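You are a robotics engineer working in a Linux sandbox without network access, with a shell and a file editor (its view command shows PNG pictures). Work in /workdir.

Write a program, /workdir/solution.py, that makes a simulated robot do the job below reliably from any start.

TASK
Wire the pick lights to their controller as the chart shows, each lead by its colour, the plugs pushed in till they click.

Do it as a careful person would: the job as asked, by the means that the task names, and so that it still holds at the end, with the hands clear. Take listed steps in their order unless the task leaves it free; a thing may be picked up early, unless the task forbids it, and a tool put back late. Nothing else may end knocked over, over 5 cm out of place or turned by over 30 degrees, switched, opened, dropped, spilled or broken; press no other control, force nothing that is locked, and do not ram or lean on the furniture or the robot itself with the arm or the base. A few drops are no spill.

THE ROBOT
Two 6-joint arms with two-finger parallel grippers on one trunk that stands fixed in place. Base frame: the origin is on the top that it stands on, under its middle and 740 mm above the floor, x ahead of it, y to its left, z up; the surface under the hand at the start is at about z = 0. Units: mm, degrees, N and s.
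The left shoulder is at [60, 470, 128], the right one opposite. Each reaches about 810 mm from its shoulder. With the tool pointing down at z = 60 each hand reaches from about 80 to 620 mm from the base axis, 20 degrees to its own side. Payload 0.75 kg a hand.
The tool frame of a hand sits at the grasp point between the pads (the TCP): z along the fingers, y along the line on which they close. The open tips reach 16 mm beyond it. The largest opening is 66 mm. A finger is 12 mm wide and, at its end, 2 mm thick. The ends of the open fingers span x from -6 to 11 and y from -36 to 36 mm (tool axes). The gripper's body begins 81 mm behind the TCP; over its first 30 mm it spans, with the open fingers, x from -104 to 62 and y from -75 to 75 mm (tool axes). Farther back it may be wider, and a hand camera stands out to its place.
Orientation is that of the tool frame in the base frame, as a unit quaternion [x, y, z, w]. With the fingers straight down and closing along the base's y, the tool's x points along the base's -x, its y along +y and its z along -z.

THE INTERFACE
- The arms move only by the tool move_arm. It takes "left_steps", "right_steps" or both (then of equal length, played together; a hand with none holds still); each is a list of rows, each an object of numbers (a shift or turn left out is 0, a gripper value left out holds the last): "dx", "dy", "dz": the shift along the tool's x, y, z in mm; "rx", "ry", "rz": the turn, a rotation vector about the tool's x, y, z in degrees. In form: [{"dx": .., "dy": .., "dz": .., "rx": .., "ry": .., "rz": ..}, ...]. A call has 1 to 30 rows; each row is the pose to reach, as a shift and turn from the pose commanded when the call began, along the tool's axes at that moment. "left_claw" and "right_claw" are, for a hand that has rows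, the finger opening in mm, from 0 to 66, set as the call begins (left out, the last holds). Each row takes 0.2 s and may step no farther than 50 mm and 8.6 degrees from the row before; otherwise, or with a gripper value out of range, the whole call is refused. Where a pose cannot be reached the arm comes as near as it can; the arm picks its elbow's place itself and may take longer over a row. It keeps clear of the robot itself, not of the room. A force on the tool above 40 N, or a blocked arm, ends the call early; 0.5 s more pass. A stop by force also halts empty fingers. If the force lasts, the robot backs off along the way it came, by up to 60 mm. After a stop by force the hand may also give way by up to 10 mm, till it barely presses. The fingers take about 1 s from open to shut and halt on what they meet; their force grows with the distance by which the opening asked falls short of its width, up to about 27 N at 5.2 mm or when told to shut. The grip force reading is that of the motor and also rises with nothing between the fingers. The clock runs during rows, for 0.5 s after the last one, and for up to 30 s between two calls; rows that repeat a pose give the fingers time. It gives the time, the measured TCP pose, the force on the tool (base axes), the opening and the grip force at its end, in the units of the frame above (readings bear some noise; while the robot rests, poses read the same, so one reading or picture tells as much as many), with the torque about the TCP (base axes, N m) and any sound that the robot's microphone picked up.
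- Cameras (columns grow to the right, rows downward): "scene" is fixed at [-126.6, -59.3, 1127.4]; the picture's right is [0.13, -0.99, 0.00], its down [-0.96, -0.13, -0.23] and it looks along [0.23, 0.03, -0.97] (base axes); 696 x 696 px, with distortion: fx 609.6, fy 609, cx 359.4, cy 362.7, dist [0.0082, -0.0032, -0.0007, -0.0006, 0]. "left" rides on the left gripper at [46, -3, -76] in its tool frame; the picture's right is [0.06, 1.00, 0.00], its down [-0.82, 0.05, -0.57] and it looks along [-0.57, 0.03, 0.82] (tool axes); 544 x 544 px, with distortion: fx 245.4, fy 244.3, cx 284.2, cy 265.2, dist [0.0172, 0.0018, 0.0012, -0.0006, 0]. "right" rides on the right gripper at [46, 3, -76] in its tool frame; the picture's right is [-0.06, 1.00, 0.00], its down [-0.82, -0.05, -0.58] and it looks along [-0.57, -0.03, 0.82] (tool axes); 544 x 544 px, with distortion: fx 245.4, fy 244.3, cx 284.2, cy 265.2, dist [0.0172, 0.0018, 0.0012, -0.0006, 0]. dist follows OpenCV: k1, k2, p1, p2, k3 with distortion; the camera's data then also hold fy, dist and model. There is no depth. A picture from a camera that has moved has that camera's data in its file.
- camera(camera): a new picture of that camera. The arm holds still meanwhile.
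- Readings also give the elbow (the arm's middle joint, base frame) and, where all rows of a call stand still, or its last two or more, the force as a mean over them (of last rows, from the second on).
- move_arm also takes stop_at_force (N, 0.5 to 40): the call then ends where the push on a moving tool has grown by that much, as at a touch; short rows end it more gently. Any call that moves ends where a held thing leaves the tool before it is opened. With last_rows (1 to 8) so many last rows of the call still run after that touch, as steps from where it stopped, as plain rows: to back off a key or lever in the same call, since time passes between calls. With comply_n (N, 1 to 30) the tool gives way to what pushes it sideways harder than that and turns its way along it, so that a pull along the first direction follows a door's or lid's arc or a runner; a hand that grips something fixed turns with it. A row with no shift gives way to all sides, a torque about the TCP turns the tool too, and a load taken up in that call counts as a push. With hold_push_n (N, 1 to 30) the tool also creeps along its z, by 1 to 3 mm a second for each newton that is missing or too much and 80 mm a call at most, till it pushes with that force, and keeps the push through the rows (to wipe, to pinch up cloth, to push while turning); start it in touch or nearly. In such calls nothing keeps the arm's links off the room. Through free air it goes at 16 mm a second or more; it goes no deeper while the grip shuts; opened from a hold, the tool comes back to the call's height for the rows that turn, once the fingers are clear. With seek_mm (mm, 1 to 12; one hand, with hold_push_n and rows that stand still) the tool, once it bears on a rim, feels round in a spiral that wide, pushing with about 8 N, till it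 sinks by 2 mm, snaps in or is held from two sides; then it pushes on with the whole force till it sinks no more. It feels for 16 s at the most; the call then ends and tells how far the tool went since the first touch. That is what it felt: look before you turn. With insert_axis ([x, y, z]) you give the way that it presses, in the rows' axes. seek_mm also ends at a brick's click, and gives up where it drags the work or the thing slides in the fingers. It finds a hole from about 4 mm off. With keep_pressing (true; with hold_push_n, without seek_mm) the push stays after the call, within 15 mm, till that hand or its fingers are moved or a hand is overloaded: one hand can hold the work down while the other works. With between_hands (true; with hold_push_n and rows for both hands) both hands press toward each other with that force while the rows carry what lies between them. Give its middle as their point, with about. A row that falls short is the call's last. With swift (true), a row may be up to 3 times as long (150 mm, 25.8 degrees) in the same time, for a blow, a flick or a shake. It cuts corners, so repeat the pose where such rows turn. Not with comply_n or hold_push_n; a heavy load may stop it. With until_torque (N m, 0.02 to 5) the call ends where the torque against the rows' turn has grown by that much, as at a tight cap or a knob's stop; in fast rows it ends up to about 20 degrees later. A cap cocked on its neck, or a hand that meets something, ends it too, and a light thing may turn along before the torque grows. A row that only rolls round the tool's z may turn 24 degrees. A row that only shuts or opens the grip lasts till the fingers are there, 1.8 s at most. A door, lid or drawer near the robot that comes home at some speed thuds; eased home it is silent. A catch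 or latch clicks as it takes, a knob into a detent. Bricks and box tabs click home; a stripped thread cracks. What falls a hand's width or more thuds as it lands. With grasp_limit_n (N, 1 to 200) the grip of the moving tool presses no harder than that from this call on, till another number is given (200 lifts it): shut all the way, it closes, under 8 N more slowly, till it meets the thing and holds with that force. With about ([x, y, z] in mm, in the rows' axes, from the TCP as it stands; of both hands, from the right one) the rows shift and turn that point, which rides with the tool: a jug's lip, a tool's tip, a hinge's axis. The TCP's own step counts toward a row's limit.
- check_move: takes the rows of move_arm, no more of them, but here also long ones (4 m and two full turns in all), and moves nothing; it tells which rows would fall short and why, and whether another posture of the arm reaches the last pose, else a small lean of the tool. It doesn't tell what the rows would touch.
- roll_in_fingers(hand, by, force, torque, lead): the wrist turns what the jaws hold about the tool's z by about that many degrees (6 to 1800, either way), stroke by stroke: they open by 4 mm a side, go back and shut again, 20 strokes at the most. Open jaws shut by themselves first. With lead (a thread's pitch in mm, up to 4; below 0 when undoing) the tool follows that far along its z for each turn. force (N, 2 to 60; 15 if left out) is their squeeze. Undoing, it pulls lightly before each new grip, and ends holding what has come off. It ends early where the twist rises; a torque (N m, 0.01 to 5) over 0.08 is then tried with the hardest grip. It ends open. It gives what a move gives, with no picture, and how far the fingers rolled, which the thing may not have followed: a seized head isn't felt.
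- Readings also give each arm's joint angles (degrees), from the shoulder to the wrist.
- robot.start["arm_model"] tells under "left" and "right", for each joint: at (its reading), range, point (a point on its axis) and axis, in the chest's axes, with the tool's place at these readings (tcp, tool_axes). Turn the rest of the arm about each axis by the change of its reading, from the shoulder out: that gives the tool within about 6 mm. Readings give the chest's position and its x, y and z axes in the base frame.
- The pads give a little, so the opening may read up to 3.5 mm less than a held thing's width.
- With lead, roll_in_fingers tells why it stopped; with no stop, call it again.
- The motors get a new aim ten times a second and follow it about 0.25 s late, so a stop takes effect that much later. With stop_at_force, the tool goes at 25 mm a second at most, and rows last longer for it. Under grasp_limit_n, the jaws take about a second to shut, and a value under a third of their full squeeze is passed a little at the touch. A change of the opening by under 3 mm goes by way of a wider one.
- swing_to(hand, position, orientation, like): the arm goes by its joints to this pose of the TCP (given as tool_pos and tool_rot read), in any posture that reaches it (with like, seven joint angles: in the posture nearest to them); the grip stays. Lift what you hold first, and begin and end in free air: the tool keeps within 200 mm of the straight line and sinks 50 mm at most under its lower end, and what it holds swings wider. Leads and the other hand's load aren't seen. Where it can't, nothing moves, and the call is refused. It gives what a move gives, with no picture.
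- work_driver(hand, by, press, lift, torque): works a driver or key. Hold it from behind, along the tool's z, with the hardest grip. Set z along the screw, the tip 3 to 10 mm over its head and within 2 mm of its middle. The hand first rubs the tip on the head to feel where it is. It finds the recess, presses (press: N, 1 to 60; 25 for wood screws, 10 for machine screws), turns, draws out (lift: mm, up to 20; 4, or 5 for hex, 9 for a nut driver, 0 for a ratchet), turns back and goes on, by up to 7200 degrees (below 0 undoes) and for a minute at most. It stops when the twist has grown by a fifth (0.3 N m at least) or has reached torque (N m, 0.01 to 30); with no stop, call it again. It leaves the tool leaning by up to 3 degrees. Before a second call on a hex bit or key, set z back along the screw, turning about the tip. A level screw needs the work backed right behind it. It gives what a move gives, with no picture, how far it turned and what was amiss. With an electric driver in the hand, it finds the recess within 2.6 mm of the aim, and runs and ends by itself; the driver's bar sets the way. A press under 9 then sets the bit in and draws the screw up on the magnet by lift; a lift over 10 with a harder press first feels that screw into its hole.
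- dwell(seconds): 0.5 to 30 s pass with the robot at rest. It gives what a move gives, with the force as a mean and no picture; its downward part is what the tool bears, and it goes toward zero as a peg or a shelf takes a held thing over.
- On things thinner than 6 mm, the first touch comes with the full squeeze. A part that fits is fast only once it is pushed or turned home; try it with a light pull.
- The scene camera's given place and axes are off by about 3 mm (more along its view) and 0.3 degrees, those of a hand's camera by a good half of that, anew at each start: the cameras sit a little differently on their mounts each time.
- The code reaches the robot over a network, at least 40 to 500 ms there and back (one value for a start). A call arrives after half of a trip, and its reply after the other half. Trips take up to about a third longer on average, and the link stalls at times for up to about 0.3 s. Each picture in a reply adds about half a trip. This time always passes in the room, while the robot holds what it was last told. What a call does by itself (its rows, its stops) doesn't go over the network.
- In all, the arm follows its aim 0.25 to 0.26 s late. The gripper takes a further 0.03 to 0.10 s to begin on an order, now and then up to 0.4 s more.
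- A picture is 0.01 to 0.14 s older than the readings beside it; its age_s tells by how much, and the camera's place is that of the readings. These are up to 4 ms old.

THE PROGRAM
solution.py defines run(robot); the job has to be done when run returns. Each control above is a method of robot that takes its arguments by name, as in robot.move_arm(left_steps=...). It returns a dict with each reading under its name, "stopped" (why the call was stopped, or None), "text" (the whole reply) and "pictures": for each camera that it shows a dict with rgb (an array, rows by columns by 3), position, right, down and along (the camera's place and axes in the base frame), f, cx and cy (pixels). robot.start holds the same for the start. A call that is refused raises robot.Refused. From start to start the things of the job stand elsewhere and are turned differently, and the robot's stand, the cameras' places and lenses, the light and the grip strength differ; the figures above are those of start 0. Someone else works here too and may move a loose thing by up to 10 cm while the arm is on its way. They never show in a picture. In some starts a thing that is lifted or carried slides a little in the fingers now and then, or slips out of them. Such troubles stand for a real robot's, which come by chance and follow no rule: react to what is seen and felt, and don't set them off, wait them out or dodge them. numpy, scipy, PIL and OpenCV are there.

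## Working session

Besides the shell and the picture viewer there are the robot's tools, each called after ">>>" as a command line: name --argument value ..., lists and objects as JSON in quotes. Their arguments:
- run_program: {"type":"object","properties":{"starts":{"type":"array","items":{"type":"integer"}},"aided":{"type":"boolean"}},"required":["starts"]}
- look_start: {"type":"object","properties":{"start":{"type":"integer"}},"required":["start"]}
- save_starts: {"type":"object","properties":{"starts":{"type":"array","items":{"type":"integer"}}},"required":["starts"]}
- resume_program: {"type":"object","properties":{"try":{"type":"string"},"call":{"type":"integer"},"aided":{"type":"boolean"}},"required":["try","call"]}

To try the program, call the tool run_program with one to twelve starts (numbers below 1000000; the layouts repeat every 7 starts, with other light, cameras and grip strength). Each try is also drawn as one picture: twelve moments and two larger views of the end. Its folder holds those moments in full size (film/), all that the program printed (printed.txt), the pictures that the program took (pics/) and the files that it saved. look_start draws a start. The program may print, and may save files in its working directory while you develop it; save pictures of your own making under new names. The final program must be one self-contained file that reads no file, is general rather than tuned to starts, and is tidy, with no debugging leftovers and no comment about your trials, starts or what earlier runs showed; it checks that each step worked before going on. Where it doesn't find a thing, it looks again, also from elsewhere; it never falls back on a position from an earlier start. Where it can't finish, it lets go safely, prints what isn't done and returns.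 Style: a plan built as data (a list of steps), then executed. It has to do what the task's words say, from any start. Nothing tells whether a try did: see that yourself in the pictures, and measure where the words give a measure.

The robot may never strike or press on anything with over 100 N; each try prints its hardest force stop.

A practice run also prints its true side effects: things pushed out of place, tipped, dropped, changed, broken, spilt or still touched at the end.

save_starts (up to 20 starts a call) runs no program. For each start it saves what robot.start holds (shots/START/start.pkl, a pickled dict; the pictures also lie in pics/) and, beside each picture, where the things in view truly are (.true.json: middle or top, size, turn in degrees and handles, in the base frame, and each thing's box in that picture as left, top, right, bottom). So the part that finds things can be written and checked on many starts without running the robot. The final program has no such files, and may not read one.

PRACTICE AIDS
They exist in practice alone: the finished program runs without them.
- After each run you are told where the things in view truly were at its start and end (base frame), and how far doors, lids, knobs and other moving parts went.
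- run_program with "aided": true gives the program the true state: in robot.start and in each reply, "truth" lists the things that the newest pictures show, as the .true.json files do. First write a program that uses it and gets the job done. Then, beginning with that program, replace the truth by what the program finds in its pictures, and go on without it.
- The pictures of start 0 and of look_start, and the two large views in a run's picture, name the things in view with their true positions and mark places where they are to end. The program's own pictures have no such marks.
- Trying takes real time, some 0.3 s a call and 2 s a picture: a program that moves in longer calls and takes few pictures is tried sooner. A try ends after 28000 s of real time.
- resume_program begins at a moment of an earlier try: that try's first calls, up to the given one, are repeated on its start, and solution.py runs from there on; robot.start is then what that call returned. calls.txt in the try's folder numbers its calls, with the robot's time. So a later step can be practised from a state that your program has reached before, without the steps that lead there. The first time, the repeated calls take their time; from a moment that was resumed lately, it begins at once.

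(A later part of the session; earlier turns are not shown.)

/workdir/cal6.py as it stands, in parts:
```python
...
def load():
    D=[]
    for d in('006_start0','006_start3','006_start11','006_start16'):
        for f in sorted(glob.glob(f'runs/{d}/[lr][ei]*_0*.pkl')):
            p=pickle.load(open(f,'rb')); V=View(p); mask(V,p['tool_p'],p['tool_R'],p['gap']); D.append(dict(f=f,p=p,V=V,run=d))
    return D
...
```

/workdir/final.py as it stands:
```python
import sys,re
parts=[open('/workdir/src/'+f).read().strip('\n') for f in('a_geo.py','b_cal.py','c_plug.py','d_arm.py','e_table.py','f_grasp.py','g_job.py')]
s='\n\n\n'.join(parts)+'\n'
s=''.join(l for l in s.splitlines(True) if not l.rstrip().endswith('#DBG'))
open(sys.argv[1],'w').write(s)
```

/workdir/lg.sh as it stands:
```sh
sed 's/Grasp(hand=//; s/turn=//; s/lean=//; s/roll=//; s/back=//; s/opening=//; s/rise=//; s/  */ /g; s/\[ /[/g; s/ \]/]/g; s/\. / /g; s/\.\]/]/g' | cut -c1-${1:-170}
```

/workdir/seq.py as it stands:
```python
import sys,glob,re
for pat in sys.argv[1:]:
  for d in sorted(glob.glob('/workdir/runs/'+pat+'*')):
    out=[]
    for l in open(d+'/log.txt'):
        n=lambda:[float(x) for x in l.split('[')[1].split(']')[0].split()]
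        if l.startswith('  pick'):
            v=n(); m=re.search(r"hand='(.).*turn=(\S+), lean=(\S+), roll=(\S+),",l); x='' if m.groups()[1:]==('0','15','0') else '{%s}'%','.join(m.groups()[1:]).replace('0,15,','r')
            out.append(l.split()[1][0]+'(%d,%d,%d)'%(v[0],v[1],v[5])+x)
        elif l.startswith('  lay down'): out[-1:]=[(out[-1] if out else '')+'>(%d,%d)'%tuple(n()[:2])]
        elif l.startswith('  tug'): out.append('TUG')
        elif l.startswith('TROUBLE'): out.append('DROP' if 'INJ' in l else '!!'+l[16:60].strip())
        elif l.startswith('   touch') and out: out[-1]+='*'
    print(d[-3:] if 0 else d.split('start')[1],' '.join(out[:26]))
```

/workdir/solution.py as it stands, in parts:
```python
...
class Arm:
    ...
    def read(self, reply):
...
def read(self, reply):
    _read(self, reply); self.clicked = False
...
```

>>> run_program --starts '[315,316,317,318,319,320,321]'

```text
start 315: the program ran to its end; ended at 603 s after 390 calls; force stops 0; side effects: none; picture: runs/040_start315/film.png
truly, at the start (base frame, mm): red lead middle [108.0, -5.0, 3.0]; red plug middle [208.0, -21.0, 7.0], turned -125.0 degrees; red plug middle [156.0, -95.0, 7.0], turned -125.0 degrees; green lead middle [88.0, 129.0, 3.0]; green plug middle [196.0, 131.0, 7.0], turned -125.0 degrees; green plug middle [145.0, 57.0, 7.0], turned -125.0 degrees; blue lead middle [-29.0, 234.0, 3.0]; blue plug middle [69.0, 261.0, 7.0], turned -101.0 degrees; blue plug middle [51.0, 173.0, 7.0], turned -101.0 degrees; yellow lead middle [-12.0, -167.0, 3.0]; yellow plug middle [89.0, -150.0, 7.0], turned -106.0 degrees; yellow plug middle [63.0, -236.0, 7.0], turned -106.0 degrees; wiring chart middle [434.0, -16.0, 131.0], turned -87.0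 degrees
truly, at the end (base frame, mm): red lead middle [135.0, 55.0, 18.0]; red plug middle [222.0, 114.0, 33.0], turned -90.0 degrees; red plug middle [222.0, -4.0, 34.0], turned -90.0 degrees; green lead middle [137.0, 205.0, 18.0]; green plug middle [222.0, 274.0, 34.0], turned -90.0 degrees; green plug middle [222.0, 166.0, 33.0], turned -90.0 degrees; blue lead middle [135.0, -117.0, 19.0]; blue plug middle [222.0, -56.0, 34.0], turned -89.0 degrees; blue plug middle [222.0, -174.0, 34.0], turned -90.0 degrees; yellow lead middle [133.0, -280.0, 17.0]; yellow plug middle [222.0, -226.0, 34.0], turned -90.0 degrees; yellow plug middle [222.0, -334.0, 33.0], turned -90.0 degrees; clip box middle [180.0, 600.0, 9.0], turned -95.0 degrees; teal mailer right inner wall middle [88.0, 706.0, 2.0], turned to 0.0 degrees (shut 90.0, open 0.0)
truly, parts that move: teal mailer right inner wall turns from 90 (shut) to 0 (open) degrees: 0 at the start, 0 to 0 on the way, 0 at the end; teal mailer right lid wing turns from 90 (shut) to 0 (open) degrees: 0 at the start, 0 to 0 on the way, 0 at the end
Trouble at the step 'plug in both ends of the red lead': INJECTED drop red [173. 104.  72.]
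All four leads are wired as the chart shows, and every plug has latched.
picks 11 touches 8 shoves 0 troubles 1 pulls 8 views 99

start 316: the program ran to its end; ended at 699 s after 441 calls; force stops 0; side effects: none; picture: runs/040_start316/film.png
truly, at the start (base frame, mm): red lead middle [113.0, -224.0, 3.0]; red plug middle [207.0, -185.0, 7.0], turned -94.0 degrees; red plug middle [201.0, -275.0, 7.0], turned -94.0 degrees; green lead middle [66.0, 87.0, 3.0]; green plug middle [168.0, 97.0, 7.0], turned -111.0 degrees; green plug middle [135.0, 13.0, 7.0], turned -111.0 degrees; blue lead middle [69.0, 258.0, 3.0]; blue plug middle [170.0, 275.0, 7.0], turned -107.0 degrees; blue plug middle [143.0, 189.0, 7.0], turned -107.0 degrees; yellow lead middle [16.0, -290.0, 4.0]; yellow plug middle [113.0, -257.0, 7.0], turned -97.0 degrees; yellow plug middle [102.0, -346.0, 7.0], turned -97.0 degrees; wiring chart middle [405.0, 75.0, 131.0], turned -86.0 degrees
truly, at the end (base frame, mm): red lead middle [138.0, 42.0, 16.0]; red plug middle [222.0, 114.0, 34.0], turned -90.0 degrees; red plug middle [222.0, -4.0, 34.0], turned -90.0 degrees; green lead middle [134.0, 221.0, 17.0]; green plug middle [222.0, 274.0, 34.0], turned -91.0 degrees; green plug middle [222.0, 166.0, 33.0], turned -90.0 degrees; blue lead middle [135.0, -116.0, 17.0]; blue plug middle [222.0, -56.0, 33.0], turned -90.0 degrees; blue plug middle [222.0, -174.0, 34.0], turned -89.0 degrees; yellow lead middle [133.0, -280.0, 17.0]; yellow plug middle [222.0, -226.0, 33.0], turned -89.0 degrees; yellow plug middle [221.0, -334.0, 34.0], turned -90.0 degrees; clip box middle [180.0, 600.0, 9.0], turned -95.0 degrees; soap box middle [50.0, 600.0, 9.0], turned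 -86.0 degrees; teal mailer right inner wall middle [88.0, 706.0, 2.0], turned to 0.0 degrees (shut 90.0, open 0.0); wiring chart middle [405.0, 75.0, 131.0], turned -86.0 degrees
truly, parts that move: teal mailer right inner wall turns from 90 (shut) to 0 (open) degrees: 0 at the start, 0 to 0 on the way, 0 at the end; teal mailer right wall top turns from 90 (shut) to 0 (open) degrees: 0 at the start, 0 to 0 on the way, 0 at the end
All four leads are wired as the chart shows, and every plug has latched.
picks 13 touches 10 shoves 0 troubles 0 pulls 8 views 113

start 317: the program ran to its end; ended at 707 s after 477 calls; force stops 0; side effects: none; picture: runs/040_start317/film.png
truly, at the start (base frame, mm): red lead middle [35.0, -101.0, 3.0]; red plug middle [113.0, -36.0, 7.0], turned -77.0 degrees; red plug middle [134.0, -124.0, 7.0], turned -77.0 degrees; green lead middle [96.0, 133.0, 3.0]; green plug middle [197.0, 148.0, 7.0], turned -108.0 degrees; green plug middle [170.0, 62.0, 7.0], turned -108.0 degrees; blue lead middle [84.0, 243.0, 3.0]; blue plug middle [176.0, 286.0, 7.0], turned -91.0 degrees; blue plug middle [175.0, 196.0, 7.0], turned -91.0 degrees; yellow lead middle [40.0, -272.0, 3.0]; yellow plug middle [133.0, -231.0, 7.0], turned -93.0 degrees; yellow plug middle [129.0, -321.0, 7.0], turned -93.0 degrees; clip box middle [180.0, 600.0, 9.0], turned -95.0 degrees; soap box middle [50.0, 600.0, 9.0], turned -86.0 degrees; wiring chart middle [483.0, -22.0, 131.0], turned -96.0 degrees
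truly, at the end (base frame, mm): red lead middle [134.0, 53.0, 17.0]; red plug middle [222.0, 114.0, 34.0], turned -90.0 degrees; red plug middle [222.0, -4.0, 33.0], turned -90.0 degrees; green lead middle [134.0, 220.0, 17.0]; green plug middle [222.0, 274.0, 33.0], turned -91.0 degrees; green plug middle [222.0, 166.0, 33.0], turned -90.0 degrees; blue lead middle [135.0, -118.0, 18.0]; blue plug middle [222.0, -56.0, 34.0], turned -89.0 degrees; blue plug middle [222.0, -174.0, 33.0], turned -90.0 degrees; yellow lead middle [133.0, -282.0, 19.0]; yellow plug middle [222.0, -226.0, 34.0], turned -89.0 degrees; yellow plug middle [222.0, -335.0, 35.0], turned -88.0 degrees; clip box middle [180.0, 600.0, 9.0], turned -95.0 degrees; teal mailer right inner wall middle [88.0, 706.0, 2.0], turned to 0.0 degrees (shut 90.0, open 0.0); teal mailer right wall top middle [88.0, 740.0, 2.0], turned to 0.0 degrees (shut 90.0, open 0.0); teal mailer right back ear middle [179.0, 783.0, 2.0], turned to 0.0 degrees (shut 90.0, open 0.0)
truly, parts that move: teal mailer right inner wall turns from 90 (shut) to 0 (open) degrees: 0 at the start, 0 to 0 on the way, 0 at the end; teal mailer right wall top turns from 90 (shut) to 0 (open) degrees: 0 at the start, 0 to 0 on the way, 0 at the end; teal mailer right back ear turns from 90 (shut) to 0 (open) degrees: 0 at the start, 0 to 0 on the way, 0 at the end
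Trouble at the step 'plug in both ends of the red lead': INJECTED drop red [164. -25.  72.]
Trouble at the step 'plug in both ends of the blue lead': INJECTED drop blue [143.  51.  72.]
All four leads are wired as the chart shows, and every plug has latched.
picks 14 touches 14 shoves 0 troubles 2 pulls 8 views 118

start 318: the program ran to its end; ended at 617 s after 425 calls; force stops 0; side effects: none; picture: runs/040_start318/film.png
truly, at the start (base frame, mm): red lead middle [78.0, -148.0, 3.0]; red plug middle [146.0, -72.0, 7.0], turned -67.0 degrees; red plug middle [180.0, -155.0, 7.0], turned -67.0 degrees; green lead middle [107.0, 125.0, 6.0]; green plug middle [207.0, 106.0, 7.0], turned -129.0 degrees; green plug middle [150.0, 36.0, 7.0], turned -129.0 degrees; blue lead middle [-3.0, 117.0, 3.0]; blue plug middle [75.0, 184.0, 7.0], turned -76.0 degrees; blue plug middle [97.0, 96.0, 7.0], turned -76.0 degrees; yellow lead middle [14.0, -294.0, 3.0]; yellow plug middle [77.0, -220.0, 7.0], turned -68.0 degrees; yellow plug middle [116.0, -287.0, 7.0], turned -60.0 degrees; wiring chart middle [459.0, -146.0, 131.0], turned -99.0 degrees
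truly, at the end (base frame, mm): red lead middle [135.0, 54.0, 17.0]; red plug middle [222.0, 114.0, 33.0], turned -90.0 degrees; red plug middle [222.0, -4.0, 34.0], turned -90.0 degrees; green lead middle [136.0, 212.0, 18.0]; green plug middle [222.0, 274.0, 33.0], turned -90.0 degrees; green plug middle [222.0, 166.0, 34.0], turned -91.0 degrees; blue lead middle [135.0, -115.0, 17.0]; blue plug middle [222.0, -56.0, 34.0], turned -90.0 degrees; blue plug middle [222.0, -174.0, 33.0], turned -89.0 degrees; yellow lead middle [134.0, -281.0, 18.0]; yellow plug middle [222.0, -226.0, 34.0], turned -90.0 degrees; yellow plug middle [222.0, -334.0, 34.0], turned -90.0 degrees; clip box middle [180.0, 600.0, 9.0], turned -95.0 degrees; wiring chart middle [459.0, -146.0, 131.0], turned -99.0 degrees; teal mailer right inner wall middle [88.0, 706.0, 2.0], turned to 0.0 degrees (shut 90.0, open 0.0); teal mailer right wall top middle [88.0, 740.0, 2.0], turned to 0.0 degrees (shut 90.0, open 0.0)
truly, parts that move: teal mailer right inner wall turns from 90 (shut) to 0 (open) degrees: 0 at the start, 0 to 0 on the way, 0 at the end; teal mailer right wall top turns from 90 (shut) to 0 (open) degrees: 0 at the start, 0 to 0 on the way, 0 at the end
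All four leads are wired as the chart shows, and every plug has latched.
picks 11 touches 10 shoves 1 troubles 0 pulls 9 views 101

start 319: the program ran to its end; ended at 784 s after 444 calls; force stops 0; side effects: none; picture: runs/040_start319/film.png
truly, at the start (base frame, mm): red lead middle [70.0, -100.0, 3.0]; red plug middle [141.0, -28.0, 7.0], turned -71.0 degrees; red plug middle [171.0, -113.0, 7.0], turned -71.0 degrees; green lead middle [20.0, 125.0, 3.0]; green plug middle [117.0, 156.0, 7.0], turned -99.0 degrees; green plug middle [103.0, 67.0, 7.0], turned -99.0 degrees; blue lead middle [-74.0, 190.0, 3.0]; blue plug middle [13.0, 243.0, 7.0], turned -85.0 degrees; blue plug middle [21.0, 153.0, 7.0], turned -85.0 degrees; yellow lead middle [-24.0, -237.0, 3.0]; yellow plug middle [78.0, -242.0, 7.0], turned -119.0 degrees; yellow plug middle [35.0, -321.0, 7.0], turned -119.0 degrees; clip box middle [180.0, 600.0, 9.0], turned -95.0 degrees; wiring chart middle [428.0, 67.0, 131.0], turned -91.0 degrees; teal mailer right lid wing middle [271.0, 795.0, 2.0], turned to 0.0 degrees (shut 90.0, open 0.0)
truly, at the end (base frame, mm): red lead middle [135.0, 55.0, 18.0]; red plug middle [222.0, 114.0, 34.0], turned -90.0 degrees; red plug middle [222.0, -4.0, 34.0], turned -90.0 degrees; green lead middle [133.0, 220.0, 17.0]; green plug middle [221.0, 274.0, 33.0], turned -90.0 degrees; green plug middle [222.0, 166.0, 33.0], turned -90.0 degrees; blue lead middle [135.0, -115.0, 18.0]; blue plug middle [222.0, -56.0, 33.0], turned -90.0 degrees; blue plug middle [222.0, -174.0, 34.0], turned -90.0 degrees; yellow lead middle [133.0, -279.0, 17.0]; yellow plug middle [222.0, -226.0, 34.0], turned -90.0 degrees; yellow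 plug middle [221.0, -334.0, 33.0], turned -90.0 degrees; clip box middle [180.0, 600.0, 9.0], turned -95.0 degrees; soap box middle [50.0, 600.0, 9.0], turned -86.0 degrees; teal mailer right inner wall middle [88.0, 706.0, 2.0], turned to 0.0 degrees (shut 90.0, open 0.0); teal mailer right wall top middle [88.0, 740.0, 2.0], turned to 0.0 degrees (shut 90.0, open 0.0)
truly, parts that move: teal mailer right lid wing turns from 90 (shut) to 0 (open) degrees: 0 at the start, 0 to 0 on the way, 0 at the end; teal mailer right inner wall turns from 90 (shut) to 0 (open) degrees: 0 at the start, 0 to 0 on the way, 0 at the end; teal mailer right wall top turns from 90 (shut) to 0 (open) degrees: 0 at the start, 0 to 0 on the way, 0 at the end
Trouble at the step 'plug in both ends of the yellow lead': the fingers did not close on the yellow plug
Trouble at the step 'plug in both ends of the red lead': INJECTED drop red [171. -33.  72.]
Trouble at the step 'plug in both ends of the red lead': INJECTED drop red [180. -14.  72.]
All four leads are wired as the chart shows, and every plug has latched.
picks 14 touches 10 shoves 0 troubles 3 pulls 8 views 113

start 320: the program ran to its end; ended at 656 s after 425 calls; force stops 0; side effects: none; picture: runs/040_start320/film.png
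truly, at the start (base frame, mm): red lead middle [79.0, -116.0, 3.0]; red plug middle [181.0, -124.0, 7.0], turned -121.0 degrees; red plug middle [135.0, -201.0, 7.0], turned -121.0 degrees; green lead middle [35.0, 101.0, 3.0]; green plug middle [141.0, 107.0, 7.0], turned -118.0 degrees; green plug middle [99.0, 27.0, 7.0], turned -118.0 degrees; blue lead middle [-28.0, 185.0, 3.0]; blue plug middle [60.0, 237.0, 7.0], turned -85.0 degrees; blue plug middle [67.0, 147.0, 7.0], turned -85.0 degrees; yellow lead middle [7.0, -302.0, 3.0]; yellow plug middle [97.0, -253.0, 7.0], turned -88.0 degrees; yellow plug middle [101.0, -343.0, 7.0], turned -88.0 degrees; wiring chart middle [438.0, -130.0, 131.0], turned -77.0 degrees
truly, at the end (base frame, mm): red lead middle [135.0, 55.0, 17.0]; red plug middle [222.0, 114.0, 34.0], turned -90.0 degrees; red plug middle [222.0, -4.0, 33.0], turned -90.0 degrees; green lead middle [135.0, 212.0, 18.0]; green plug middle [222.0, 274.0, 34.0], turned -90.0 degrees; green plug middle [222.0, 166.0, 34.0], turned -91.0 degrees; blue lead middle [135.0, -116.0, 18.0]; blue plug middle [222.0, -56.0, 34.0], turned -90.0 degrees; blue plug middle [222.0, -174.0, 34.0], turned -90.0 degrees; yellow lead middle [133.0, -280.0, 17.0]; yellow plug middle [222.0, -226.0, 33.0], turned -89.0 degrees; yellow plug middle [222.0, -334.0, 34.0], turned -90.0 degrees; clip box middle [180.0, 600.0, 9.0], turned -95.0 degrees; soap box middle [50.0, 600.0, 9.0], turned -86.0 degrees; wiring chart middle [438.0, -130.0, 131.0], turned -77.0 degrees; teal mailer right inner wall middle [88.0, 706.0, 2.0], turned to 0.0 degrees (shut 90.0, open 0.0)
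truly, parts that move: teal mailer right inner wall turns from 90 (shut) to 0 (open) degrees: 0 at the start, 0 to 0 on the way, 0 at the end
All four leads are wired as the chart shows, and every plug has latched.
picks 13 touches 8 shoves 0 troubles 0 pulls 8 views 111

start 321: the program ran to its end; ended at 705 s after 429 calls; force stops 0; side effects: none; picture: runs/040_start321/film.png
truly, at the start (base frame, mm): red lead middle [31.0, -179.0, 3.0]; red plug middle [94.0, -98.0, 7.0], turned -64.0 degrees; red plug middle [133.0, -179.0, 7.0], turned -64.0 degrees; green lead middle [95.0, 37.0, 3.0]; green plug middle [193.0, 65.0, 7.0], turned -100.0 degrees; green plug middle [177.0, -23.0, 7.0], turned -100.0 degrees; blue lead middle [-41.0, 154.0, 3.0]; blue plug middle [5.0, 245.0, 7.0], turned -53.0 degrees; blue plug middle [59.0, 173.0, 7.0], turned -53.0 degrees; yellow lead middle [35.0, -293.0, 3.0]; yellow plug middle [131.0, -257.0, 7.0], turned -96.0 degrees; yellow plug middle [122.0, -347.0, 7.0], turned -96.0 degrees; wiring chart middle [449.0, -29.0, 131.0], turned -102.0 degrees
truly, at the end (base frame, mm): red lead middle [135.0, 55.0, 17.0]; red plug middle [222.0, 114.0, 34.0], turned -90.0 degrees; red plug middle [222.0, -4.0, 33.0], turned -90.0 degrees; green lead middle [134.0, 220.0, 18.0]; green plug middle [222.0, 274.0, 34.0], turned -91.0 degrees; green plug middle [222.0, 166.0, 34.0], turned -90.0 degrees; blue lead middle [135.0, -115.0, 17.0]; blue plug middle [222.0, -56.0, 33.0], turned -90.0 degrees; blue plug middle [222.0, -174.0, 34.0], turned -90.0 degrees; yellow lead middle [133.0, -281.0, 17.0]; yellow plug middle [222.0, -226.0, 33.0], turned -90.0 degrees; yellow plug middle [222.0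, -334.0, 33.0], turned -90.0 degrees; clip box middle [180.0, 600.0, 9.0], turned -95.0 degrees; soap box middle [50.0, 600.0, 9.0], turned -86.0 degrees
All four leads are wired as the chart shows, and every plug has latched.
picks 13 touches 9 shoves 0 troubles 0 pulls 8 views 110
```

```bash
cd /workdir; python3 seq.py 040 | cut -c1-400; grep -h -o '!! .*' runs/040*/log.txt runs/038_start3{08,09,10,11,13,14}/log.txt | sed 's/[0-9.]\+/N/g' | cut -c1-110 | sort | uniq -c | sort -rn; python3 - <<'E'
import pickle,glob,numpy as np
rows=[]
for f in sorted(glob.glob('runs/040_*/log.pkl')+glob.glob('runs/038_*/log.pkl')):
    if '312' in f: continue
    for e in pickle.load(open(f,'rb')):
        if e['force'] is None: rows.append((np.linalg.norm(e['F']),f[5:17],e['t'],e['hand'][0],e['tag'],e['F'].round(),e['target'][:3,3].round()))
rows.sort(key=lambda r:-r[0])
for r in rows[:8]: print('%.0f'%r[0],*r[1:])
E
grep -B24 -A14 -m1 " shove " runs/040_start318/log.txt | grep -v "match\|view\| tip \[" | sh lg.sh 130;  grep -B12 -m1 "did not close" runs/040_start319/log.txt | grep -v "match" | sh lg.sh 130
```

```text
315 y(60,-238,-20)* y(98,-160,60)* g(198,129,-30)* g(150,66,-70)* r(209,-27,-40){0,25,0} DROP r(194,100,10)* r(158,-99,-60)* b(51,172,-10)>(140,-100) b(86,193,70)>(160,-50) b(134,-97,-10)* b(170,-45,30)*
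316 b(167,277,-10)>(20,320) b(135,189,0)>(30,210) g(165,97,-20)* g(131,58,-70)* r(204,-183,0)>(140,100) r(171,-198,-50)* r(134,84,30)** y(113,12,60){r20}>(140,-100) y(101,-288,-50)** y(138,-123,60)* b(29,208,0)>(140,-100) b(66,204,80){r10}* b(158,-114,0)*
317 y(131,-231,0)* y(131,-324,-30){r-10}**** b(168,285,0)>(10,300) b(138,205,10)>(30,210) g(191,147,-20)* g(170,67,-50)** r(108,-39,10){0,-5,0}>(140,90) r(137,84,40)** r(147,-102,-60) DROP r(186,-18,-20)* b(30,208,0)>(140,-100) b(62,196,60) DROP b(135,-100,-20)* b(152,37,40)**
318 y(110,-286,30){r-10}* y(78,-216,40)** b(72,181,10)>(30,180) g(206,103,-40){0,25,0}* g(143,40,-60)* b(104,121,30)>(30,110) r(141,-75,20)* r(162,-105,-60)** b(29,106,0){r-10}>(140,-100) b(56,190,80){r10}* b(158,-115,0)*
319 y(78,-243,-30)* y(45,-331,-80){0,25,-30} !!'the fingers did not close on the yellow plu y(41,-333,-90){180,-20,0}>(170,-300) y(176,-300,0)* g(114,154,-10)** g(108,78,-60)* b(101,208,50)>(30,170) r(141,-28,20)** r(170,-88,-50) DROP r(194,-24,-20) DROP r(194,-15,-20)* b(30,168,0)>(140,-100) b(54,184,80){r10}* b(153,-112,0)*
320 g(144,105,-30)* g(101,48,-80){0,25,0}* b(80,160,10)>(40,150) r(186,-124,-30)>(150,100) r(143,-195,-60)* r(152,96,20)* y(99,-256,0)>(150,-120) y(105,-337,-60){r-10}* y(149,-135,60)* b(41,148,0)>(150,-100) b(74,204,90){r10}>(170,-50) b(143,-94,-10)* b(179,-52,20)*
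321 g(194,63,-10)* g(168,55,-60)* r(93,-100,30)>(150,100) r(146,88,60)** r(135,-102,-70)* y(131,-261,-10)>(150,-120) y(125,-339,-50){0,25,-10}>(170,-300) y(173,-301,-10)* y(152,-136,50)* b(59,171,40)>(140,-100) b(33,192,90){r20}>(160,-50) b(137,-102,0)* b(168,-52,20)*
    104 !! heard: snap
      2 !! right hand out of reach, approached as far as the arm can: row N (row N: the arm would meet the robot's bod
21 040_start319 164.7 r pick [ 4.  1. 20.] [  52. -324.   26.]
18 040_start321 398.1 r lay_down [-6. -4. 17.] [ 162. -300.   20.]
16 040_start317 210.9 l pick [-4.  3. 16.] [169. 287.  18.]
16 040_start317 208.7 l pick [-4.  2. 15.] [168. 286.  18.]
14 040_start319 413.2 l lay_down [-2.  1. 14.] [ 29. 170.  20.]
14 040_start321 95.7 l pick [-2.  5. 12.] [194.  66.  19.]
13 038_start310 1.4 l park [  6. -10.   5.] [273.  60. 275.]
13 038_start309 387.7 l pick [ 0. -8. 10.] [114.  -3.  22.]
 pull -2.5 [-1.1 0.1 1.7]
116 r holds -3.5 [209 -334 49] err [-0.2 -0.1 0.4 0.1 0 0.2] F [14 8 -10] gap 15.2
 pull -3.5 [-2.8 0 2]
117 r push 11 [211 -334 47] err [1.2 0.2 1 0.2 -0.2 0.3] F [-15 -5 10] gap 15.2
118 r push 13 [213 -334 47] err [-0.9 0.2 0.6 0 0.1 0.1] F [-22 -5 11] gap 15.2
119 r push 15 [213 -334 47] err [-0.9 0.2 0.6 0 0.1 0.1] F [-22 -4 11] gap 15.2
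120 r push 17 [213 -334 47] err [-0.6 0.6 0.5 -0.1 0.2 0.1] F [-24 -4 13] gap 15.2
122 r push 19 [213 -334 47] err [-0.7 0.6 0.4 0 0.2 -0.1] F [-27 -2 13] gap 15.2
123 r push 21 [213 -334 47] err [-0.6 0.6 0.4 0 0.2 -0.1] F [-28 -4 12] gap 15.2
124 r push_home 0 [212 -334 48] err [-0.1 0.4 0.1 -0 0 0.1] F [-1 -0 2] gap 15.2
126 r release [212 -333 48] err [0 0 0 0 0 0] F [0 0 -0] gap 25.8
127 r release [212 -333 73] err [-0.8 -0.5 1 0.4 0.1 0.2] F [1 0 -4] gap 25.8
130 r travel<travel [198 -335 70] err [-1.1 1 0.6 -2 2.1 -0.2] F [2 4 1] gap 39.6
 in port 8 [12.2 0.4 -0] 0.89 
132 r travel<travel [198 -335 70] err [-0.6 1 -0.7 -2.1 2.2 0.4] F [3 3 0] gap 39.6
 in port 8 [12.1 0.5 0.3] 0.86 
134 r shove [183 -335 62] err [-1 -1.5 -2.9 -5.9 4.9 -0.1] F [2 1 3] gap 22.0
135 r shove [193 -335 43] err [-0.2 0.1 1.9 0.3 -0.1 0.1] F [1 4 1] gap 22.0
137 r shove [193 -335 44] err [0 0 0 0 0 0] F [1 2 1] gap 6.8
138 r push 10 [194 -335 44] err [-0.6 -0.9 -0.5 -0.3 0.4 1] F [-12 1 2] gap 6.8
140 r push 13 [194 -335 44] err [-0.7 -0.9 -0.4 -0.3 0.5 1] F [-15 -1 0] gap 6.8
141 r push 16 [194 -335 44] err [-0.7 -0.8 -0.4 -0.2 0.5 0.3] F [-19 2 4] gap 6.8
142 r push 19 [194 -335 44] err [-0.5 -0.8 -0.5 -0.3 0.6 1] F [-26 0 3] gap 6.8
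143 r push 22 [194 -335 44] err [-0.5 -0.8 -0.5 -0.1 0.6 0.8] F [-23 1 2] gap 6.8
144 r push 25 [194 -335 44] err [-0.4 -1 -0.5 -0.2 0.5 0.4] F [-28 0 3] gap 6.8
 pick yellow [45.5 -331.5 6.3 0 0 -80] 'right', 0, 25, -30, 5, 30, 1)
152 r travel<travel [52 -322 66] err [-1.7 0.2 0.5 0.2 0.1 -0.4] F [2 1 2] gap 43.7
 view 27
 hover [44.5 -332.7 6.4 -1 -1.1 -79.2] 0.75
155 r pick [49 -313 36] err [-1 3.1 -0.1 0.6 0.1 0.4] F [-0 -4 2] gap 23.1
 view 28
 near [44.7 -331.8 7.4 -1.7 0.3 -79.5] 0.63 'right', 0, 25, -30, 5, 23, 1)
158 r pick [51 -322 24] err [-0.7 -1.3 0.7 -0.2 -0 0] F [1 1 3] gap 23.1
165 r pick [52 -324 26] err [0 0 0 0 -0 -0] F [4 1 20] gap 5.9
TROUBLE Trouble('the fingers did not close on the yellow plug')
```

```bash
cd /workdir; python3 final.py /workdir/solution.py; python3 -m py_compile solution.py; wc -l solution.py; awk 'length>120{print FILENAME":"FNR": "length}' solution.py; grep -n "say(\|note(\|keep(\|keepmap\|DBG\|open(\|pickle\|show(" solution.py; python3 - <<'E'
import ast,re,collections,builtins
s=open('/workdir/solution.py').read(); t=ast.parse(s)
w=collections.Counter(re.findall(r'[A-Za-z_]\w*',s))
for n in ast.walk(t):
    if isinstance(n,(ast.FunctionDef,ast.ClassDef)) and w[n.name]<2: print('unused def',n.name)
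    if isinstance(n,ast.Name) and isinstance(n.ctx,ast.Store) and w[n.id]<2 and n.id!='_': print('unused name',n.id,n.lineno)
    if isinstance(n,ast.Attribute) and isinstance(n.ctx,ast.Store) and not any(isinstance(m,ast.Attribute) and m.attr==n.attr and isinstance(m.ctx,ast.Load) for m in ast.walk(t)): print('unused attr',n.attr,n.lineno)
    if isinstance(n,ast.FunctionDef):
        loads={m.id for m in ast.walk(n) if isinstance(m,ast.Name) and isinstance(m.ctx,ast.Load)}
        for a in [a.arg for a in n.args.args]+[m.id for m in ast.walk(n) if isinstance(m,ast.Name) and isinstance(m.ctx,ast.Store)]:
            if a not in loads and a not in('_','self'): print('unused local',n.name,a)
defined={m.id for m in ast.walk(t) if isinstance(m,ast.Name) and isinstance(m.ctx,ast.Store)}|{m.name for m in ast.walk(t) if isinstance(m,(ast.FunctionDef,ast.ClassDef,ast.ExceptHandler))}|{m.arg for m in ast.walk(t) if isinstance(m,ast.arg)}|{(a.asname or a.name) for m in ast.walk(t) if isinstance(m,(ast.Import,ast.ImportFrom)) for a in m.names}
print('undefined',{m.id for m in ast.walk(t) if isinstance(m,ast.Name) and m.id not in defined and not hasattr(builtins,m.id)})
E
sed -n '1,/^# -* plugs/p' solution.py
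```

```text
1444 solution.py
unused def run
undefined set()
"""Wires the pick lights to their controller as the chart shows. Units: mm, degrees, N."""
import contextlib
import itertools
from collections import namedtuple

import cv2
import numpy as np
from scipy.spatial.transform import Rotation

# ---------------------------------------------------------------- poses (4 x 4 matrices)


def pose(place=(0, 0, 0), turn=(0, 0, 0)):
    matrix = np.eye(4)
    matrix[:3, :3] = cv2.Rodrigues(np.radians(np.array(turn, float)))[0]
    matrix[:3, 3] = place
    return matrix


def frame(place, rotation):
    matrix = pose(place)
    matrix[:3, :3] = rotation.as_matrix()
    return matrix


def inv(matrix):
    return np.linalg.inv(matrix)


def apply(matrix, points):
    return np.asarray(points, float) @ matrix[:3, :3].T + matrix[:3, 3]


def turn_of(matrix):
    return Rotation.from_matrix(matrix[:3, :3]).as_rotvec(degrees=True)


def difference(to, start):
    """Shift and turn, along the base axes, that lead from one pose to another."""
    return np.r_[to[:3, 3] - start[:3, 3], turn_of(to @ inv(start))]


def distance(first, second):
    return np.linalg.norm(first[:3, 3] - second[:3, 3])


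def moved(matrix, change):
    """The pose shifted and turned about its own origin, along the base axes."""
    result = pose(turn=change[3:]) @ matrix
    result[:3, 3] = matrix[:3, 3] + change[:3]
    return result


def flat(x, y, z, heading=0.0):
    return pose((x, y, z), (0, 0, heading))


def heading_of(matrix):
    return np.degrees(np.arctan2(matrix[1, 0], matrix[0, 0]))


def screws(axes, points):
    """Twists, as columns, of one degree about each axis through its point."""
    axes = np.radians(axes)
    return np.c_[np.cross(points, axes), axes].T


def own_twists(matrix):
    """Twists of a shift along and a turn about each of a frame's own axes."""
    axes = matrix[:3, :3].T
    return np.c_[np.r_[axes.T, np.zeros((3, 3))], screws(axes, matrix[:3, 3])]


def unit(vectors):
    return vectors / (np.linalg.norm(vectors, axis=-1, keepdims=True) + 1e-9)


# ---------------------------------------------------------------- pictures

GAMMA = 2.2
# Hue, its tolerance and the least saturation of each colour.
COLOURS = {"green": (130, 34, 0.32), "red": (2, 16, 0.42), "blue": (220, 20, 0.42),
           "yellow": (47, 10, 0.5), "orange": (32, 8, 0.55)}


def sample(image, pixels, mode=cv2.INTER_CUBIC):
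    pixels = pixels.astype(np.float32)
    return cv2.remap(image, pixels[..., 0], pixels[..., 1], mode, borderMode=cv2.BORDER_CONSTANT)


class View:
    """A picture with its lens and the pose of its camera."""

    def __init__(self, picture):
        self.rgb = picture["rgb"]
        axes = np.array([picture["right"], picture["down"], picture["along"]]).T
        self.pose = self.read_pose = frame(picture["position"], Rotation.from_matrix(axes))
        self.focal = np.array([picture["f"], picture.get("fy", picture["f"])])
        self.centre = np.array([picture["cx"], picture["cy"]])
        self.dist = np.array(picture.get("dist", np.zeros(5)), float)
        self.light = cv2.GaussianBlur((self.rgb.astype(np.float32) / 255) ** GAMMA, (0, 0), 0.6)
        self.gray = self.light.mean(2)
        self.free = np.ones(self.gray.shape, np.uint8)
        self.hsv = cv2.cvtColor(cv2.GaussianBlur(self.balanced(), (0, 0), 0.7), cv2.COLOR_RGB2HSV)
        self.masks = {}

    def balanced(self):
        """The picture without its colour cast: most of its dark and of its bright parts are grey."""
        values = self.rgb[::3, ::3].reshape(-1, 3).astype(np.float32)
        values = values[values.max(1) < 254]
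        values = values[np.argsort(values.sum(1))]
        dark, bright = (np.median(part, 0) for part in (values[:len(values) // 8], values[-len(values) // 4:]))
        span = np.maximum(bright - dark, 1)
        return (dark.mean() + (self.rgb - dark) * span.mean() / span).clip(0) / 255

    def mask(self, colour):
        if colour not in self.masks:
            hue, tolerance, least = COLOURS[colour]
            h, s, v = np.moveaxis(self.hsv, -1, 0)
            near = np.abs((h - hue + 180) % 360 - 180) < tolerance
            self.masks[colour] = (near & (s > least) & (s * v > 0.06)).astype(np.float32)
        return self.masks[colour]

    def local(self, points):
        return (points - self.pose[:3, 3]) @ self.pose[:3, :3]

    def project(self, points):
        local = self.local(points)
        x, y = (local[..., i] / np.maximum(local[..., 2], 1) for i in (0, 1))
        k1, k2, p1, p2, k3 = self.dist
        r2 = np.minimum(x * x + y * y, 4)
        k = 1 + r2 * (k1 + r2 * (k2 + r2 * k3))
        bent = [x * k + 2 * p1 * x * y + p2 * (r2 + 2 * x * x), y * k + p1 * (r2 + 2 * y * y) + 2 * p2 * x * y]
        return np.stack(bent, -1) * self.focal + self.centre

    def rays(self, pixels):
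        lens = np.array([[self.focal[0], 0, self.centre[0]], [0, self.focal[1], self.centre[1]], [0, 0, 1]])
        plain = cv2.undistortPoints(np.array(pixels, float).reshape(-1, 1, 2), lens, self.dist).reshape(-1, 2)
        return unit(np.c_[plain, np.ones(len(plain))]) @ self.pose[:3, :3].T

    def at_height(self, pixels, z):
        rays, eye = self.rays(pixels), self.pose[:3, 3]
        return eye + rays * ((z - eye[2]) / np.minimum(rays[:, 2:], -1e-3))

    def shows(self, points):
        """Which of the points lie in the picture and are not behind the fingers."""
        pixels = self.project(points).reshape(1, -1, 2).clip(-9, 9999)
        free = np.concatenate([sample(self.free, part, cv2.INTER_NEAREST)[0]
                               for part in np.array_split(pixels, pixels.shape[1] // 30000 + 1, 1)])
        return (free.reshape(points.shape[:-1]) > 0) & (self.local(points)[..., 2] > 20)

    def normals(self, edges):
        """Pixels of edge points, and the picture's direction across each edge."""
        pixels = self.project(edges[:, :3])
        along = self.project(edges[:, :3] + 0.3 * edges[:, 6:9]) - pixels
        side = self.project(edges[:, :3] + 0.3 * edges[:, 3:6]) - pixels
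        normals = unit(along[:, ::-1] * [1, -1])
        return pixels, normals * np.sign((normals * side).sum(1, keepdims=True))

    def misfit(self, points, pixels, normals):
        """How far points lie from their edges in the picture, and how a twist of them changes that."""
        across = lambda shift: ((self.project(points + shift) - pixels) * normals).sum(1)
        error = across(0)
        slope = np.stack([(across(0.01 * axis) - error) / 0.01 for axis in np.eye(3)], 1)
        return error, np.c_[slope, np.cross(points, slope)]


def placed(matrix, edges):
    """Edge rows (point, side, tangent, flag) carried into another frame."""
    turn = matrix[:3, :3].T
    return np.c_[apply(matrix, edges[:, :3]), edges[:, 3:6] @ turn, edges[:, 6:9] @ turn, edges[:, 9:]]


def peaks(strength, allowed, offsets):
    """For each profile: the offset of its best peak, the peak's height, and whether it is a true peak."""
    best = np.argmax(strength * allowed * (1 - 0.3 * (offsets / offsets[-1]) ** 2), 1)
    inner = best.clip(1, len(offsets) - 2)
    a, b, c = (strength[np.arange(len(best)), inner + i] for i in (-1, 0, 1))
    fine = np.clip(0.25 * (a - c) / np.minimum(a - 2 * b + c, -1e-9), -0.5, 0.5)
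    return offsets[inner] + fine, b, (best == inner) & (b >= a) & (b >= c)


def blobs(mask, least=6):
    """Pixels of each connected patch of a mask."""
    count, labels, stats, _ = cv2.connectedComponentsWithStats(mask.astype(np.uint8))
    return [np.argwhere(labels == i)[:, ::-1].astype(float) for i in range(1, count) if stats[i, 4] >= least]


# ---------------------------------------------------------------- the arms' geometry and the rail

HANDS = ("left", "right")
JOINTS = [0, 1, 3, 4, 5, 6]
BOXES, CONTROLLER = 5, 2
# A box's frame lies on the table under the middle of its face; x points into the box.
PORT_SIDE, PORT_HEIGHT, PORT_SIZE = 26.0, 34.0, (6.82, 4.9)
BUTTON, BUTTON_HEIGHTS = np.array([42.0, -26.0]), (74.0, 85.0)
FINGER_OUTLINE = np.array([[5, 0, 17], [-6, 0, 17], [-32, 0, -47], [-33, 2, -62],
                           [-33, 80, -62], [18, 80, -31], [18, 18, -31]], float)


class Chain:
    """The kinematics of one arm."""

    def __init__(self, start, hand):
        model = start["arm_model"][hand]
        chest = np.array(start["chest position"])
        self.zero = np.array(model["at"])[JOINTS]
        self.points = np.array(model["point"])[JOINTS] + chest
        self.axes = unit(np.array(model["axis"])[JOINTS])
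        self.limits = np.array(model["range"])[JOINTS]
        self.tool = frame(model["tcp"] + chest, Rotation.from_matrix(np.array(model["tool_axes"]).T))

    def forward(self, angles):
        """The tool's pose and the joints' twists."""
        link, axes, points = np.eye(4), [], []
        for axis, point, angle in zip(self.axes, self.points, angles - self.zero):
            axes.append(link[:3, :3] @ axis)
            points.append(apply(link, point))
            step = pose(turn=axis * angle)
            step[:3, 3] = point - step[:3, :3] @ point
            link = link @ step
        return link @ self.tool, screws(np.array(axes), np.array(points))

    def elbow(self, angles):
        place = self.points[2]
        for joint in (1, 0):
            place = self.points[joint] + apply(pose(turn=self.axes[joint] * (angles - self.zero)[joint]),
                                               place - self.points[joint])
        return place

    def solve(self, target, angles):
        """The joint angles next to the given ones that reach the target, or None."""
        for _ in range(30):
            tool, twists = self.forward(angles)
            slope = np.r_[twists[:3] + np.cross(twists[3:].T, tool[:3, 3]).T, np.degrees(twists[3:])]
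            change = np.linalg.lstsq(slope, difference(target, tool), rcond=None)[0]
            angles = angles + change / max(1, np.abs(change).max() / 20)
            if np.abs(change).max() < 1e-3:
                return angles
        return None


def rectangle(middle, wide, high, kind, counts, trim):
    """Edge rows of a rectangle: bright inside (kind 1), dark inside (-1) or a thin bright line (0)."""
    middle, wide, high = (np.array(v, float) for v in (middle, wide, high))
    return np.array([np.r_[middle + sign * out + t * along, -sign * (kind or 1) * unit(out), unit(along), kind == 0]
                     for along, out, count in ((wide, high, counts[0]), (high, wide, counts[1]))
                     for sign in (-1, 1) for t in np.linspace(-trim, trim, count)])


def box_edges(box):
    """The ports and the name plate of a pick light, or the ports and the display of the controller."""
    if box == CONTROLLER:
        top = rectangle((41.12, 23.1, 83), (0, 23.3, 0), (12.08, 0, 0), -1, (14, 8), 0.7)
    else:
        top = rectangle((13.63, 0, 70), (0, 45, 0), (9.75, 0, 0), 1, (20, 8), 0.85)
    ports = [rectangle((0, side, PORT_HEIGHT), (0, PORT_SIZE[0], 0), (0, 0, PORT_SIZE[1]),
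                       -(box == CONTROLLER), (6, 4), 0.7) for side in (PORT_SIDE, -PORT_SIDE)]
    return np.vstack([np.c_[rows, np.tile((box, 3 * box + part), (len(rows), 1))]
                      for part, rows in enumerate([top] + ports)])


RAIL_EDGES = np.vstack([box_edges(box) for box in range(BOXES)])


def hide_fingers(view, tool, gap):
    hidden = np.ones(view.gray.shape, np.uint8)
    hidden[2:-40, 2:-2] = 0
    for side in (-1, 1):
        outline = apply(tool, (FINGER_OUTLINE + [0, gap / 2, 0]) * [1, side, 1])
        cv2.fillPoly(hidden, [view.project(outline).round().astype(np.int32)], 1)
    view.free = 1 - cv2.dilate(hidden, np.ones((9, 9), np.uint8))


def find_buttons(view):
    """The places of the five buttons from left to right: two orange ones on each side of the green one."""
    def spots(colour, z):
        found = []
        for pixels in blobs(view.mask(colour)):
            points = view.at_height(pixels, z)[:, :2]
            if 2.2 < np.sqrt(np.linalg.eigvalsh(np.cov(points.T)).clip(0)).mean() < 9:
                found.append(points.mean(0))
        return found

    best, least = None, 10.0
    orange = [p for p in spots("orange", BUTTON_HEIGHTS[0]) if np.linalg.norm(p) < 800]
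    for green in spots("green", BUTTON_HEIGHTS[1]):
        for four in itertools.combinations(orange[:16], 4):
            row = np.array(sorted(list(four) + [green], key=lambda p: -p[1]))
            gaps = np.linalg.norm(np.diff(row, axis=0), axis=1)
            crooked = np.linalg.svd(row - row.mean(0))[1][1]
            if (row[CONTROLLER] == green).all() and 100 < gaps.min() and gaps.max() < 260 and crooked < least:
                best, least = row, crooked
    return best


def contrast(view, pixels, normals, lines):
    """How strongly the picture shows each edge, a step or a thin line, at each of its trial pixels."""
    at = lambda t: sample(view.gray, (pixels + t * normals[:, None]).clip(-9, 9999))
    strength = np.where(lines[:, None] > 0, 0.8 * (2 * at(0) - at(-1.5) - at(1.5)), at(0.5) - at(-0.5))
    return strength / (at(0).mean(1, keepdims=True).clip(0) + 0.0014)


def square(reach, step):
    return np.array(list(itertools.product(np.arange(-reach, reach + 0.1, step), repeat=2)))


Sighting = namedtuple("Sighting", "view rows pixels normals")


class Calibration:
    """Joint offsets and camera mount of each arm and the places of the boxes, fitted to the boxes' edges."""
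    ARM = {"left": slice(0, 12), "right": slice(12, 24)}
    RAIL, SPACING = slice(24, 28), slice(28, 33)
    SPREAD = np.r_[2 * [1, 1, 1, 3, 3, 3, 1.7, 1.7, 1.7, 0.3, 0.3, 0.3], 20, 20, 1.5, 2, 8, 6, 0.01, 6, 8]
    JITTER = np.array([0.15, 0.15, 0.15, 0.08, 0.08, 0.08, 0.1])

    def __init__(self, chains, buttons):
        self.chains = chains
        left = unit(buttons[0] - buttons[-1])
        ahead = np.array([left[1], -left[0]])
        middle = buttons[CONTROLLER] + ahead * ((buttons - buttons[CONTROLLER]) @ ahead).mean()
        origin = middle - BUTTON[0] * ahead - BUTTON[1] * left
        self.guess = np.r_[np.zeros(24), origin, 0, np.degrees(np.arctan2(ahead[1], ahead[0])),
                           (buttons - buttons[CONTROLLER]) @ left]
        self.values = self.guess.copy()
        self.sightings, self.known = [], set()
        self.information = np.diag(self.SPREAD ** -2.0)

    def offsets(self, hand):
        return self.values[self.ARM[hand]][:6]

    def rail(self):
        return flat(*self.values[self.RAIL])

    def box(self, box):
        return self.rail() @ pose((0, self.values[self.SPACING][box], 0))

    def port(self, port):
        """The frame of a port's mouth; the ports count from the left, two to a box."""
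        return self.box(port // 2) @ pose((0, -PORT_SIDE if port % 2 else PORT_SIDE, PORT_HEIGHT))

    def edges(self):
        edges = RAIL_EDGES.copy()
        edges[:, 1] += self.values[self.SPACING][edges[:, 10].astype(int)]
        return placed(self.rail(), edges)

    def place(self, view):
        """Gives a hand camera's view its true pose; returns that pose's twists for the arm's values."""
        values, chain = self.values[self.ARM[view.hand]], self.chains[view.hand]
        view.tool, twists = chain.forward(view.angles + values[:6])
        view.pose = view.tool @ view.mount @ pose(values[6:9], values[9:])
        return np.c_[twists, own_twists(view.pose)]

    def equations(self, sighting, tolerance, noise=0.4):
        """The normal equations of one picture, with that picture's own small errors taken out."""
        view, count = sighting.view, len(self.values)
        arm, edges = self.place(view), self.edges()[sighting.rows]
        error, wrench = view.misfit(edges[:, :3], sighting.pixels, sighting.normals)
        rail = wrench @ own_twists(self.rail())
        slope = np.zeros((len(error), count + 7))
        slope[:, self.ARM[view.hand]] = -wrench @ arm
        slope[:, self.RAIL] = np.c_[wrench[:, :3], rail[:, 5]]
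        slope[np.arange(len(error)), self.SPACING.start + edges[:, 10].astype(int)] = rail[:, 1]
        slope[:, count:] = own = np.c_[wrench @ own_twists(view.pose), 1 - edges[:, 9]]
        rest = error
        for _ in range(3):
            weights = 1 / (1 + (rest / tolerance) ** 2) / noise ** 2
            absorb = np.linalg.solve(own.T * weights @ own + np.diag(self.JITTER ** -2), own.T * weights)
            rest = error - own @ absorb @ error
        shared = slope[:, :count]
        reduced = (shared - own @ absorb @ shared).T * weights
        return reduced @ shared, reduced @ error, rest

    def refit(self):
        for _ in range(2):
            self.information = np.diag(self.SPREAD ** -2.0)
            pull = self.information @ (self.values - self.guess)
            for sighting in self.sightings:
                matrix, vector, _ = self.equations(sighting, 0.5)
                self.information, pull = self.information + matrix, pull + vector
            self.values = self.values - np.linalg.solve(self.information, pull)

    def measure(self, view, boxes, wander):
        """Finds the boxes' edges next to where they are expected; each rectangle may first shift as a whole."""
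        self.place(view)
        edges = self.edges()
        pixels, normals = view.normals(edges)
        near = np.linalg.norm(view.local(edges[:, :3]), axis=1) < 330
        visible = view.shows(edges[:, :3]) & near & np.isin(edges[:, 10], list(boxes))
        shifts = square(wander, 1.0)
        for part in np.unique(edges[visible, 11]):
            own = visible & (edges[:, 11] == part)
            score = contrast(view, pixels[own, None] + shifts, normals[own], edges[own, 9]).clip(-0.2, 0.6).sum(0)
            pixels[own] += shifts[score.argmax()]
        offsets = np.arange(-2, 2.1, 0.5)
        strength = contrast(view, pixels[:, None] + normals[:, None] * offsets[:, None], normals, edges[:, 9])
        offset, height, good = peaks(strength, 1, offsets)
        rows = np.flatnonzero(visible & good & (height > 0.11))
        return Sighting(view, rows, (pixels + normals * offset[:, None])[rows], normals[rows]), visible

    def search(self, view, box):
        """Finds a box in a picture whose pose is still some degrees off."""
        self.place(view)
        edges = self.edges()
        rows = np.flatnonzero((edges[:, 10] == box) & (edges[:, 9] == 0))
        image = cv2.GaussianBlur(16 * np.sqrt(view.gray ** (1 / GAMMA) + 0.016), (0, 0), 1.5)
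        slopes = cv2.merge([cv2.Sobel(image, -1, *order) / 8 * view.free for order in ((1, 0), (0, 1))])
        shifts = square(66, 2.0)
        start, best, found = view.pose, -np.inf, None
        toward = edges[rows, :3].mean(0) - start[:3, 3]
        for roll, nearer in itertools.product((-6, -4, -2, 0, 2, 4, 6), (-0.08, -0.04, 0, 0.04, 0.08)):
            view.pose = moved(start, np.r_[nearer * toward, roll * unit(toward)])
            pixels, normals = view.normals(edges[rows])
            across = (sample(slopes, pixels + shifts[:, None], cv2.INTER_LINEAR) * normals).sum(2)
            score = across.clip(-0.3, 0.6).mean(1)
            if score.max() > best:
                best, found = score.max(), Sighting(view, rows, pixels + shifts[score.argmax()], normals)
        return found

    def add(self, view, box, search=False):
        """Takes a picture into the fit if it shows that box well; tells whether it did."""
        before, boxes = self.values, self.known | {box}

        def settle(sighting, tolerance, noise):
            for _ in range(3):
                matrix, vector, rest = self.equations(sighting, tolerance, noise)
                pull = vector + self.information @ (self.values - before)
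                self.values = self.values - np.linalg.solve(matrix + self.information, pull)
            return rest

        if search:
            settle(self.search(view, box), 50, 3)
        for wander, tolerance, noise in ((10, 3, 3), (6, 1.5, 1.5), (2, 0.8, 0.4), (0, 0.5, 0.4), (0, 0.5, 0.4)):
            sighting, visible = self.measure(view, boxes if wander < 10 else [box], wander)
            matched = sighting.rows[np.abs(settle(sighting, tolerance, noise)) < 0.7] if len(sighting.rows) else []
        own = RAIL_EDGES[:, 10] == box
        ports = own & (RAIL_EDGES[:, 11] % 3 > 0)
        good = (own[matched].sum() > 0.55 * own[visible].sum()
                and ports[matched].sum() > max(9, 0.45 * ports[visible].sum()))
        if good:
            self.known = boxes
            self.sightings.append(sighting)
            self.refit()
        else:
            self.values = before
        self.place(view)
        return good


# ---------------------------------------------------------------- plugs
```

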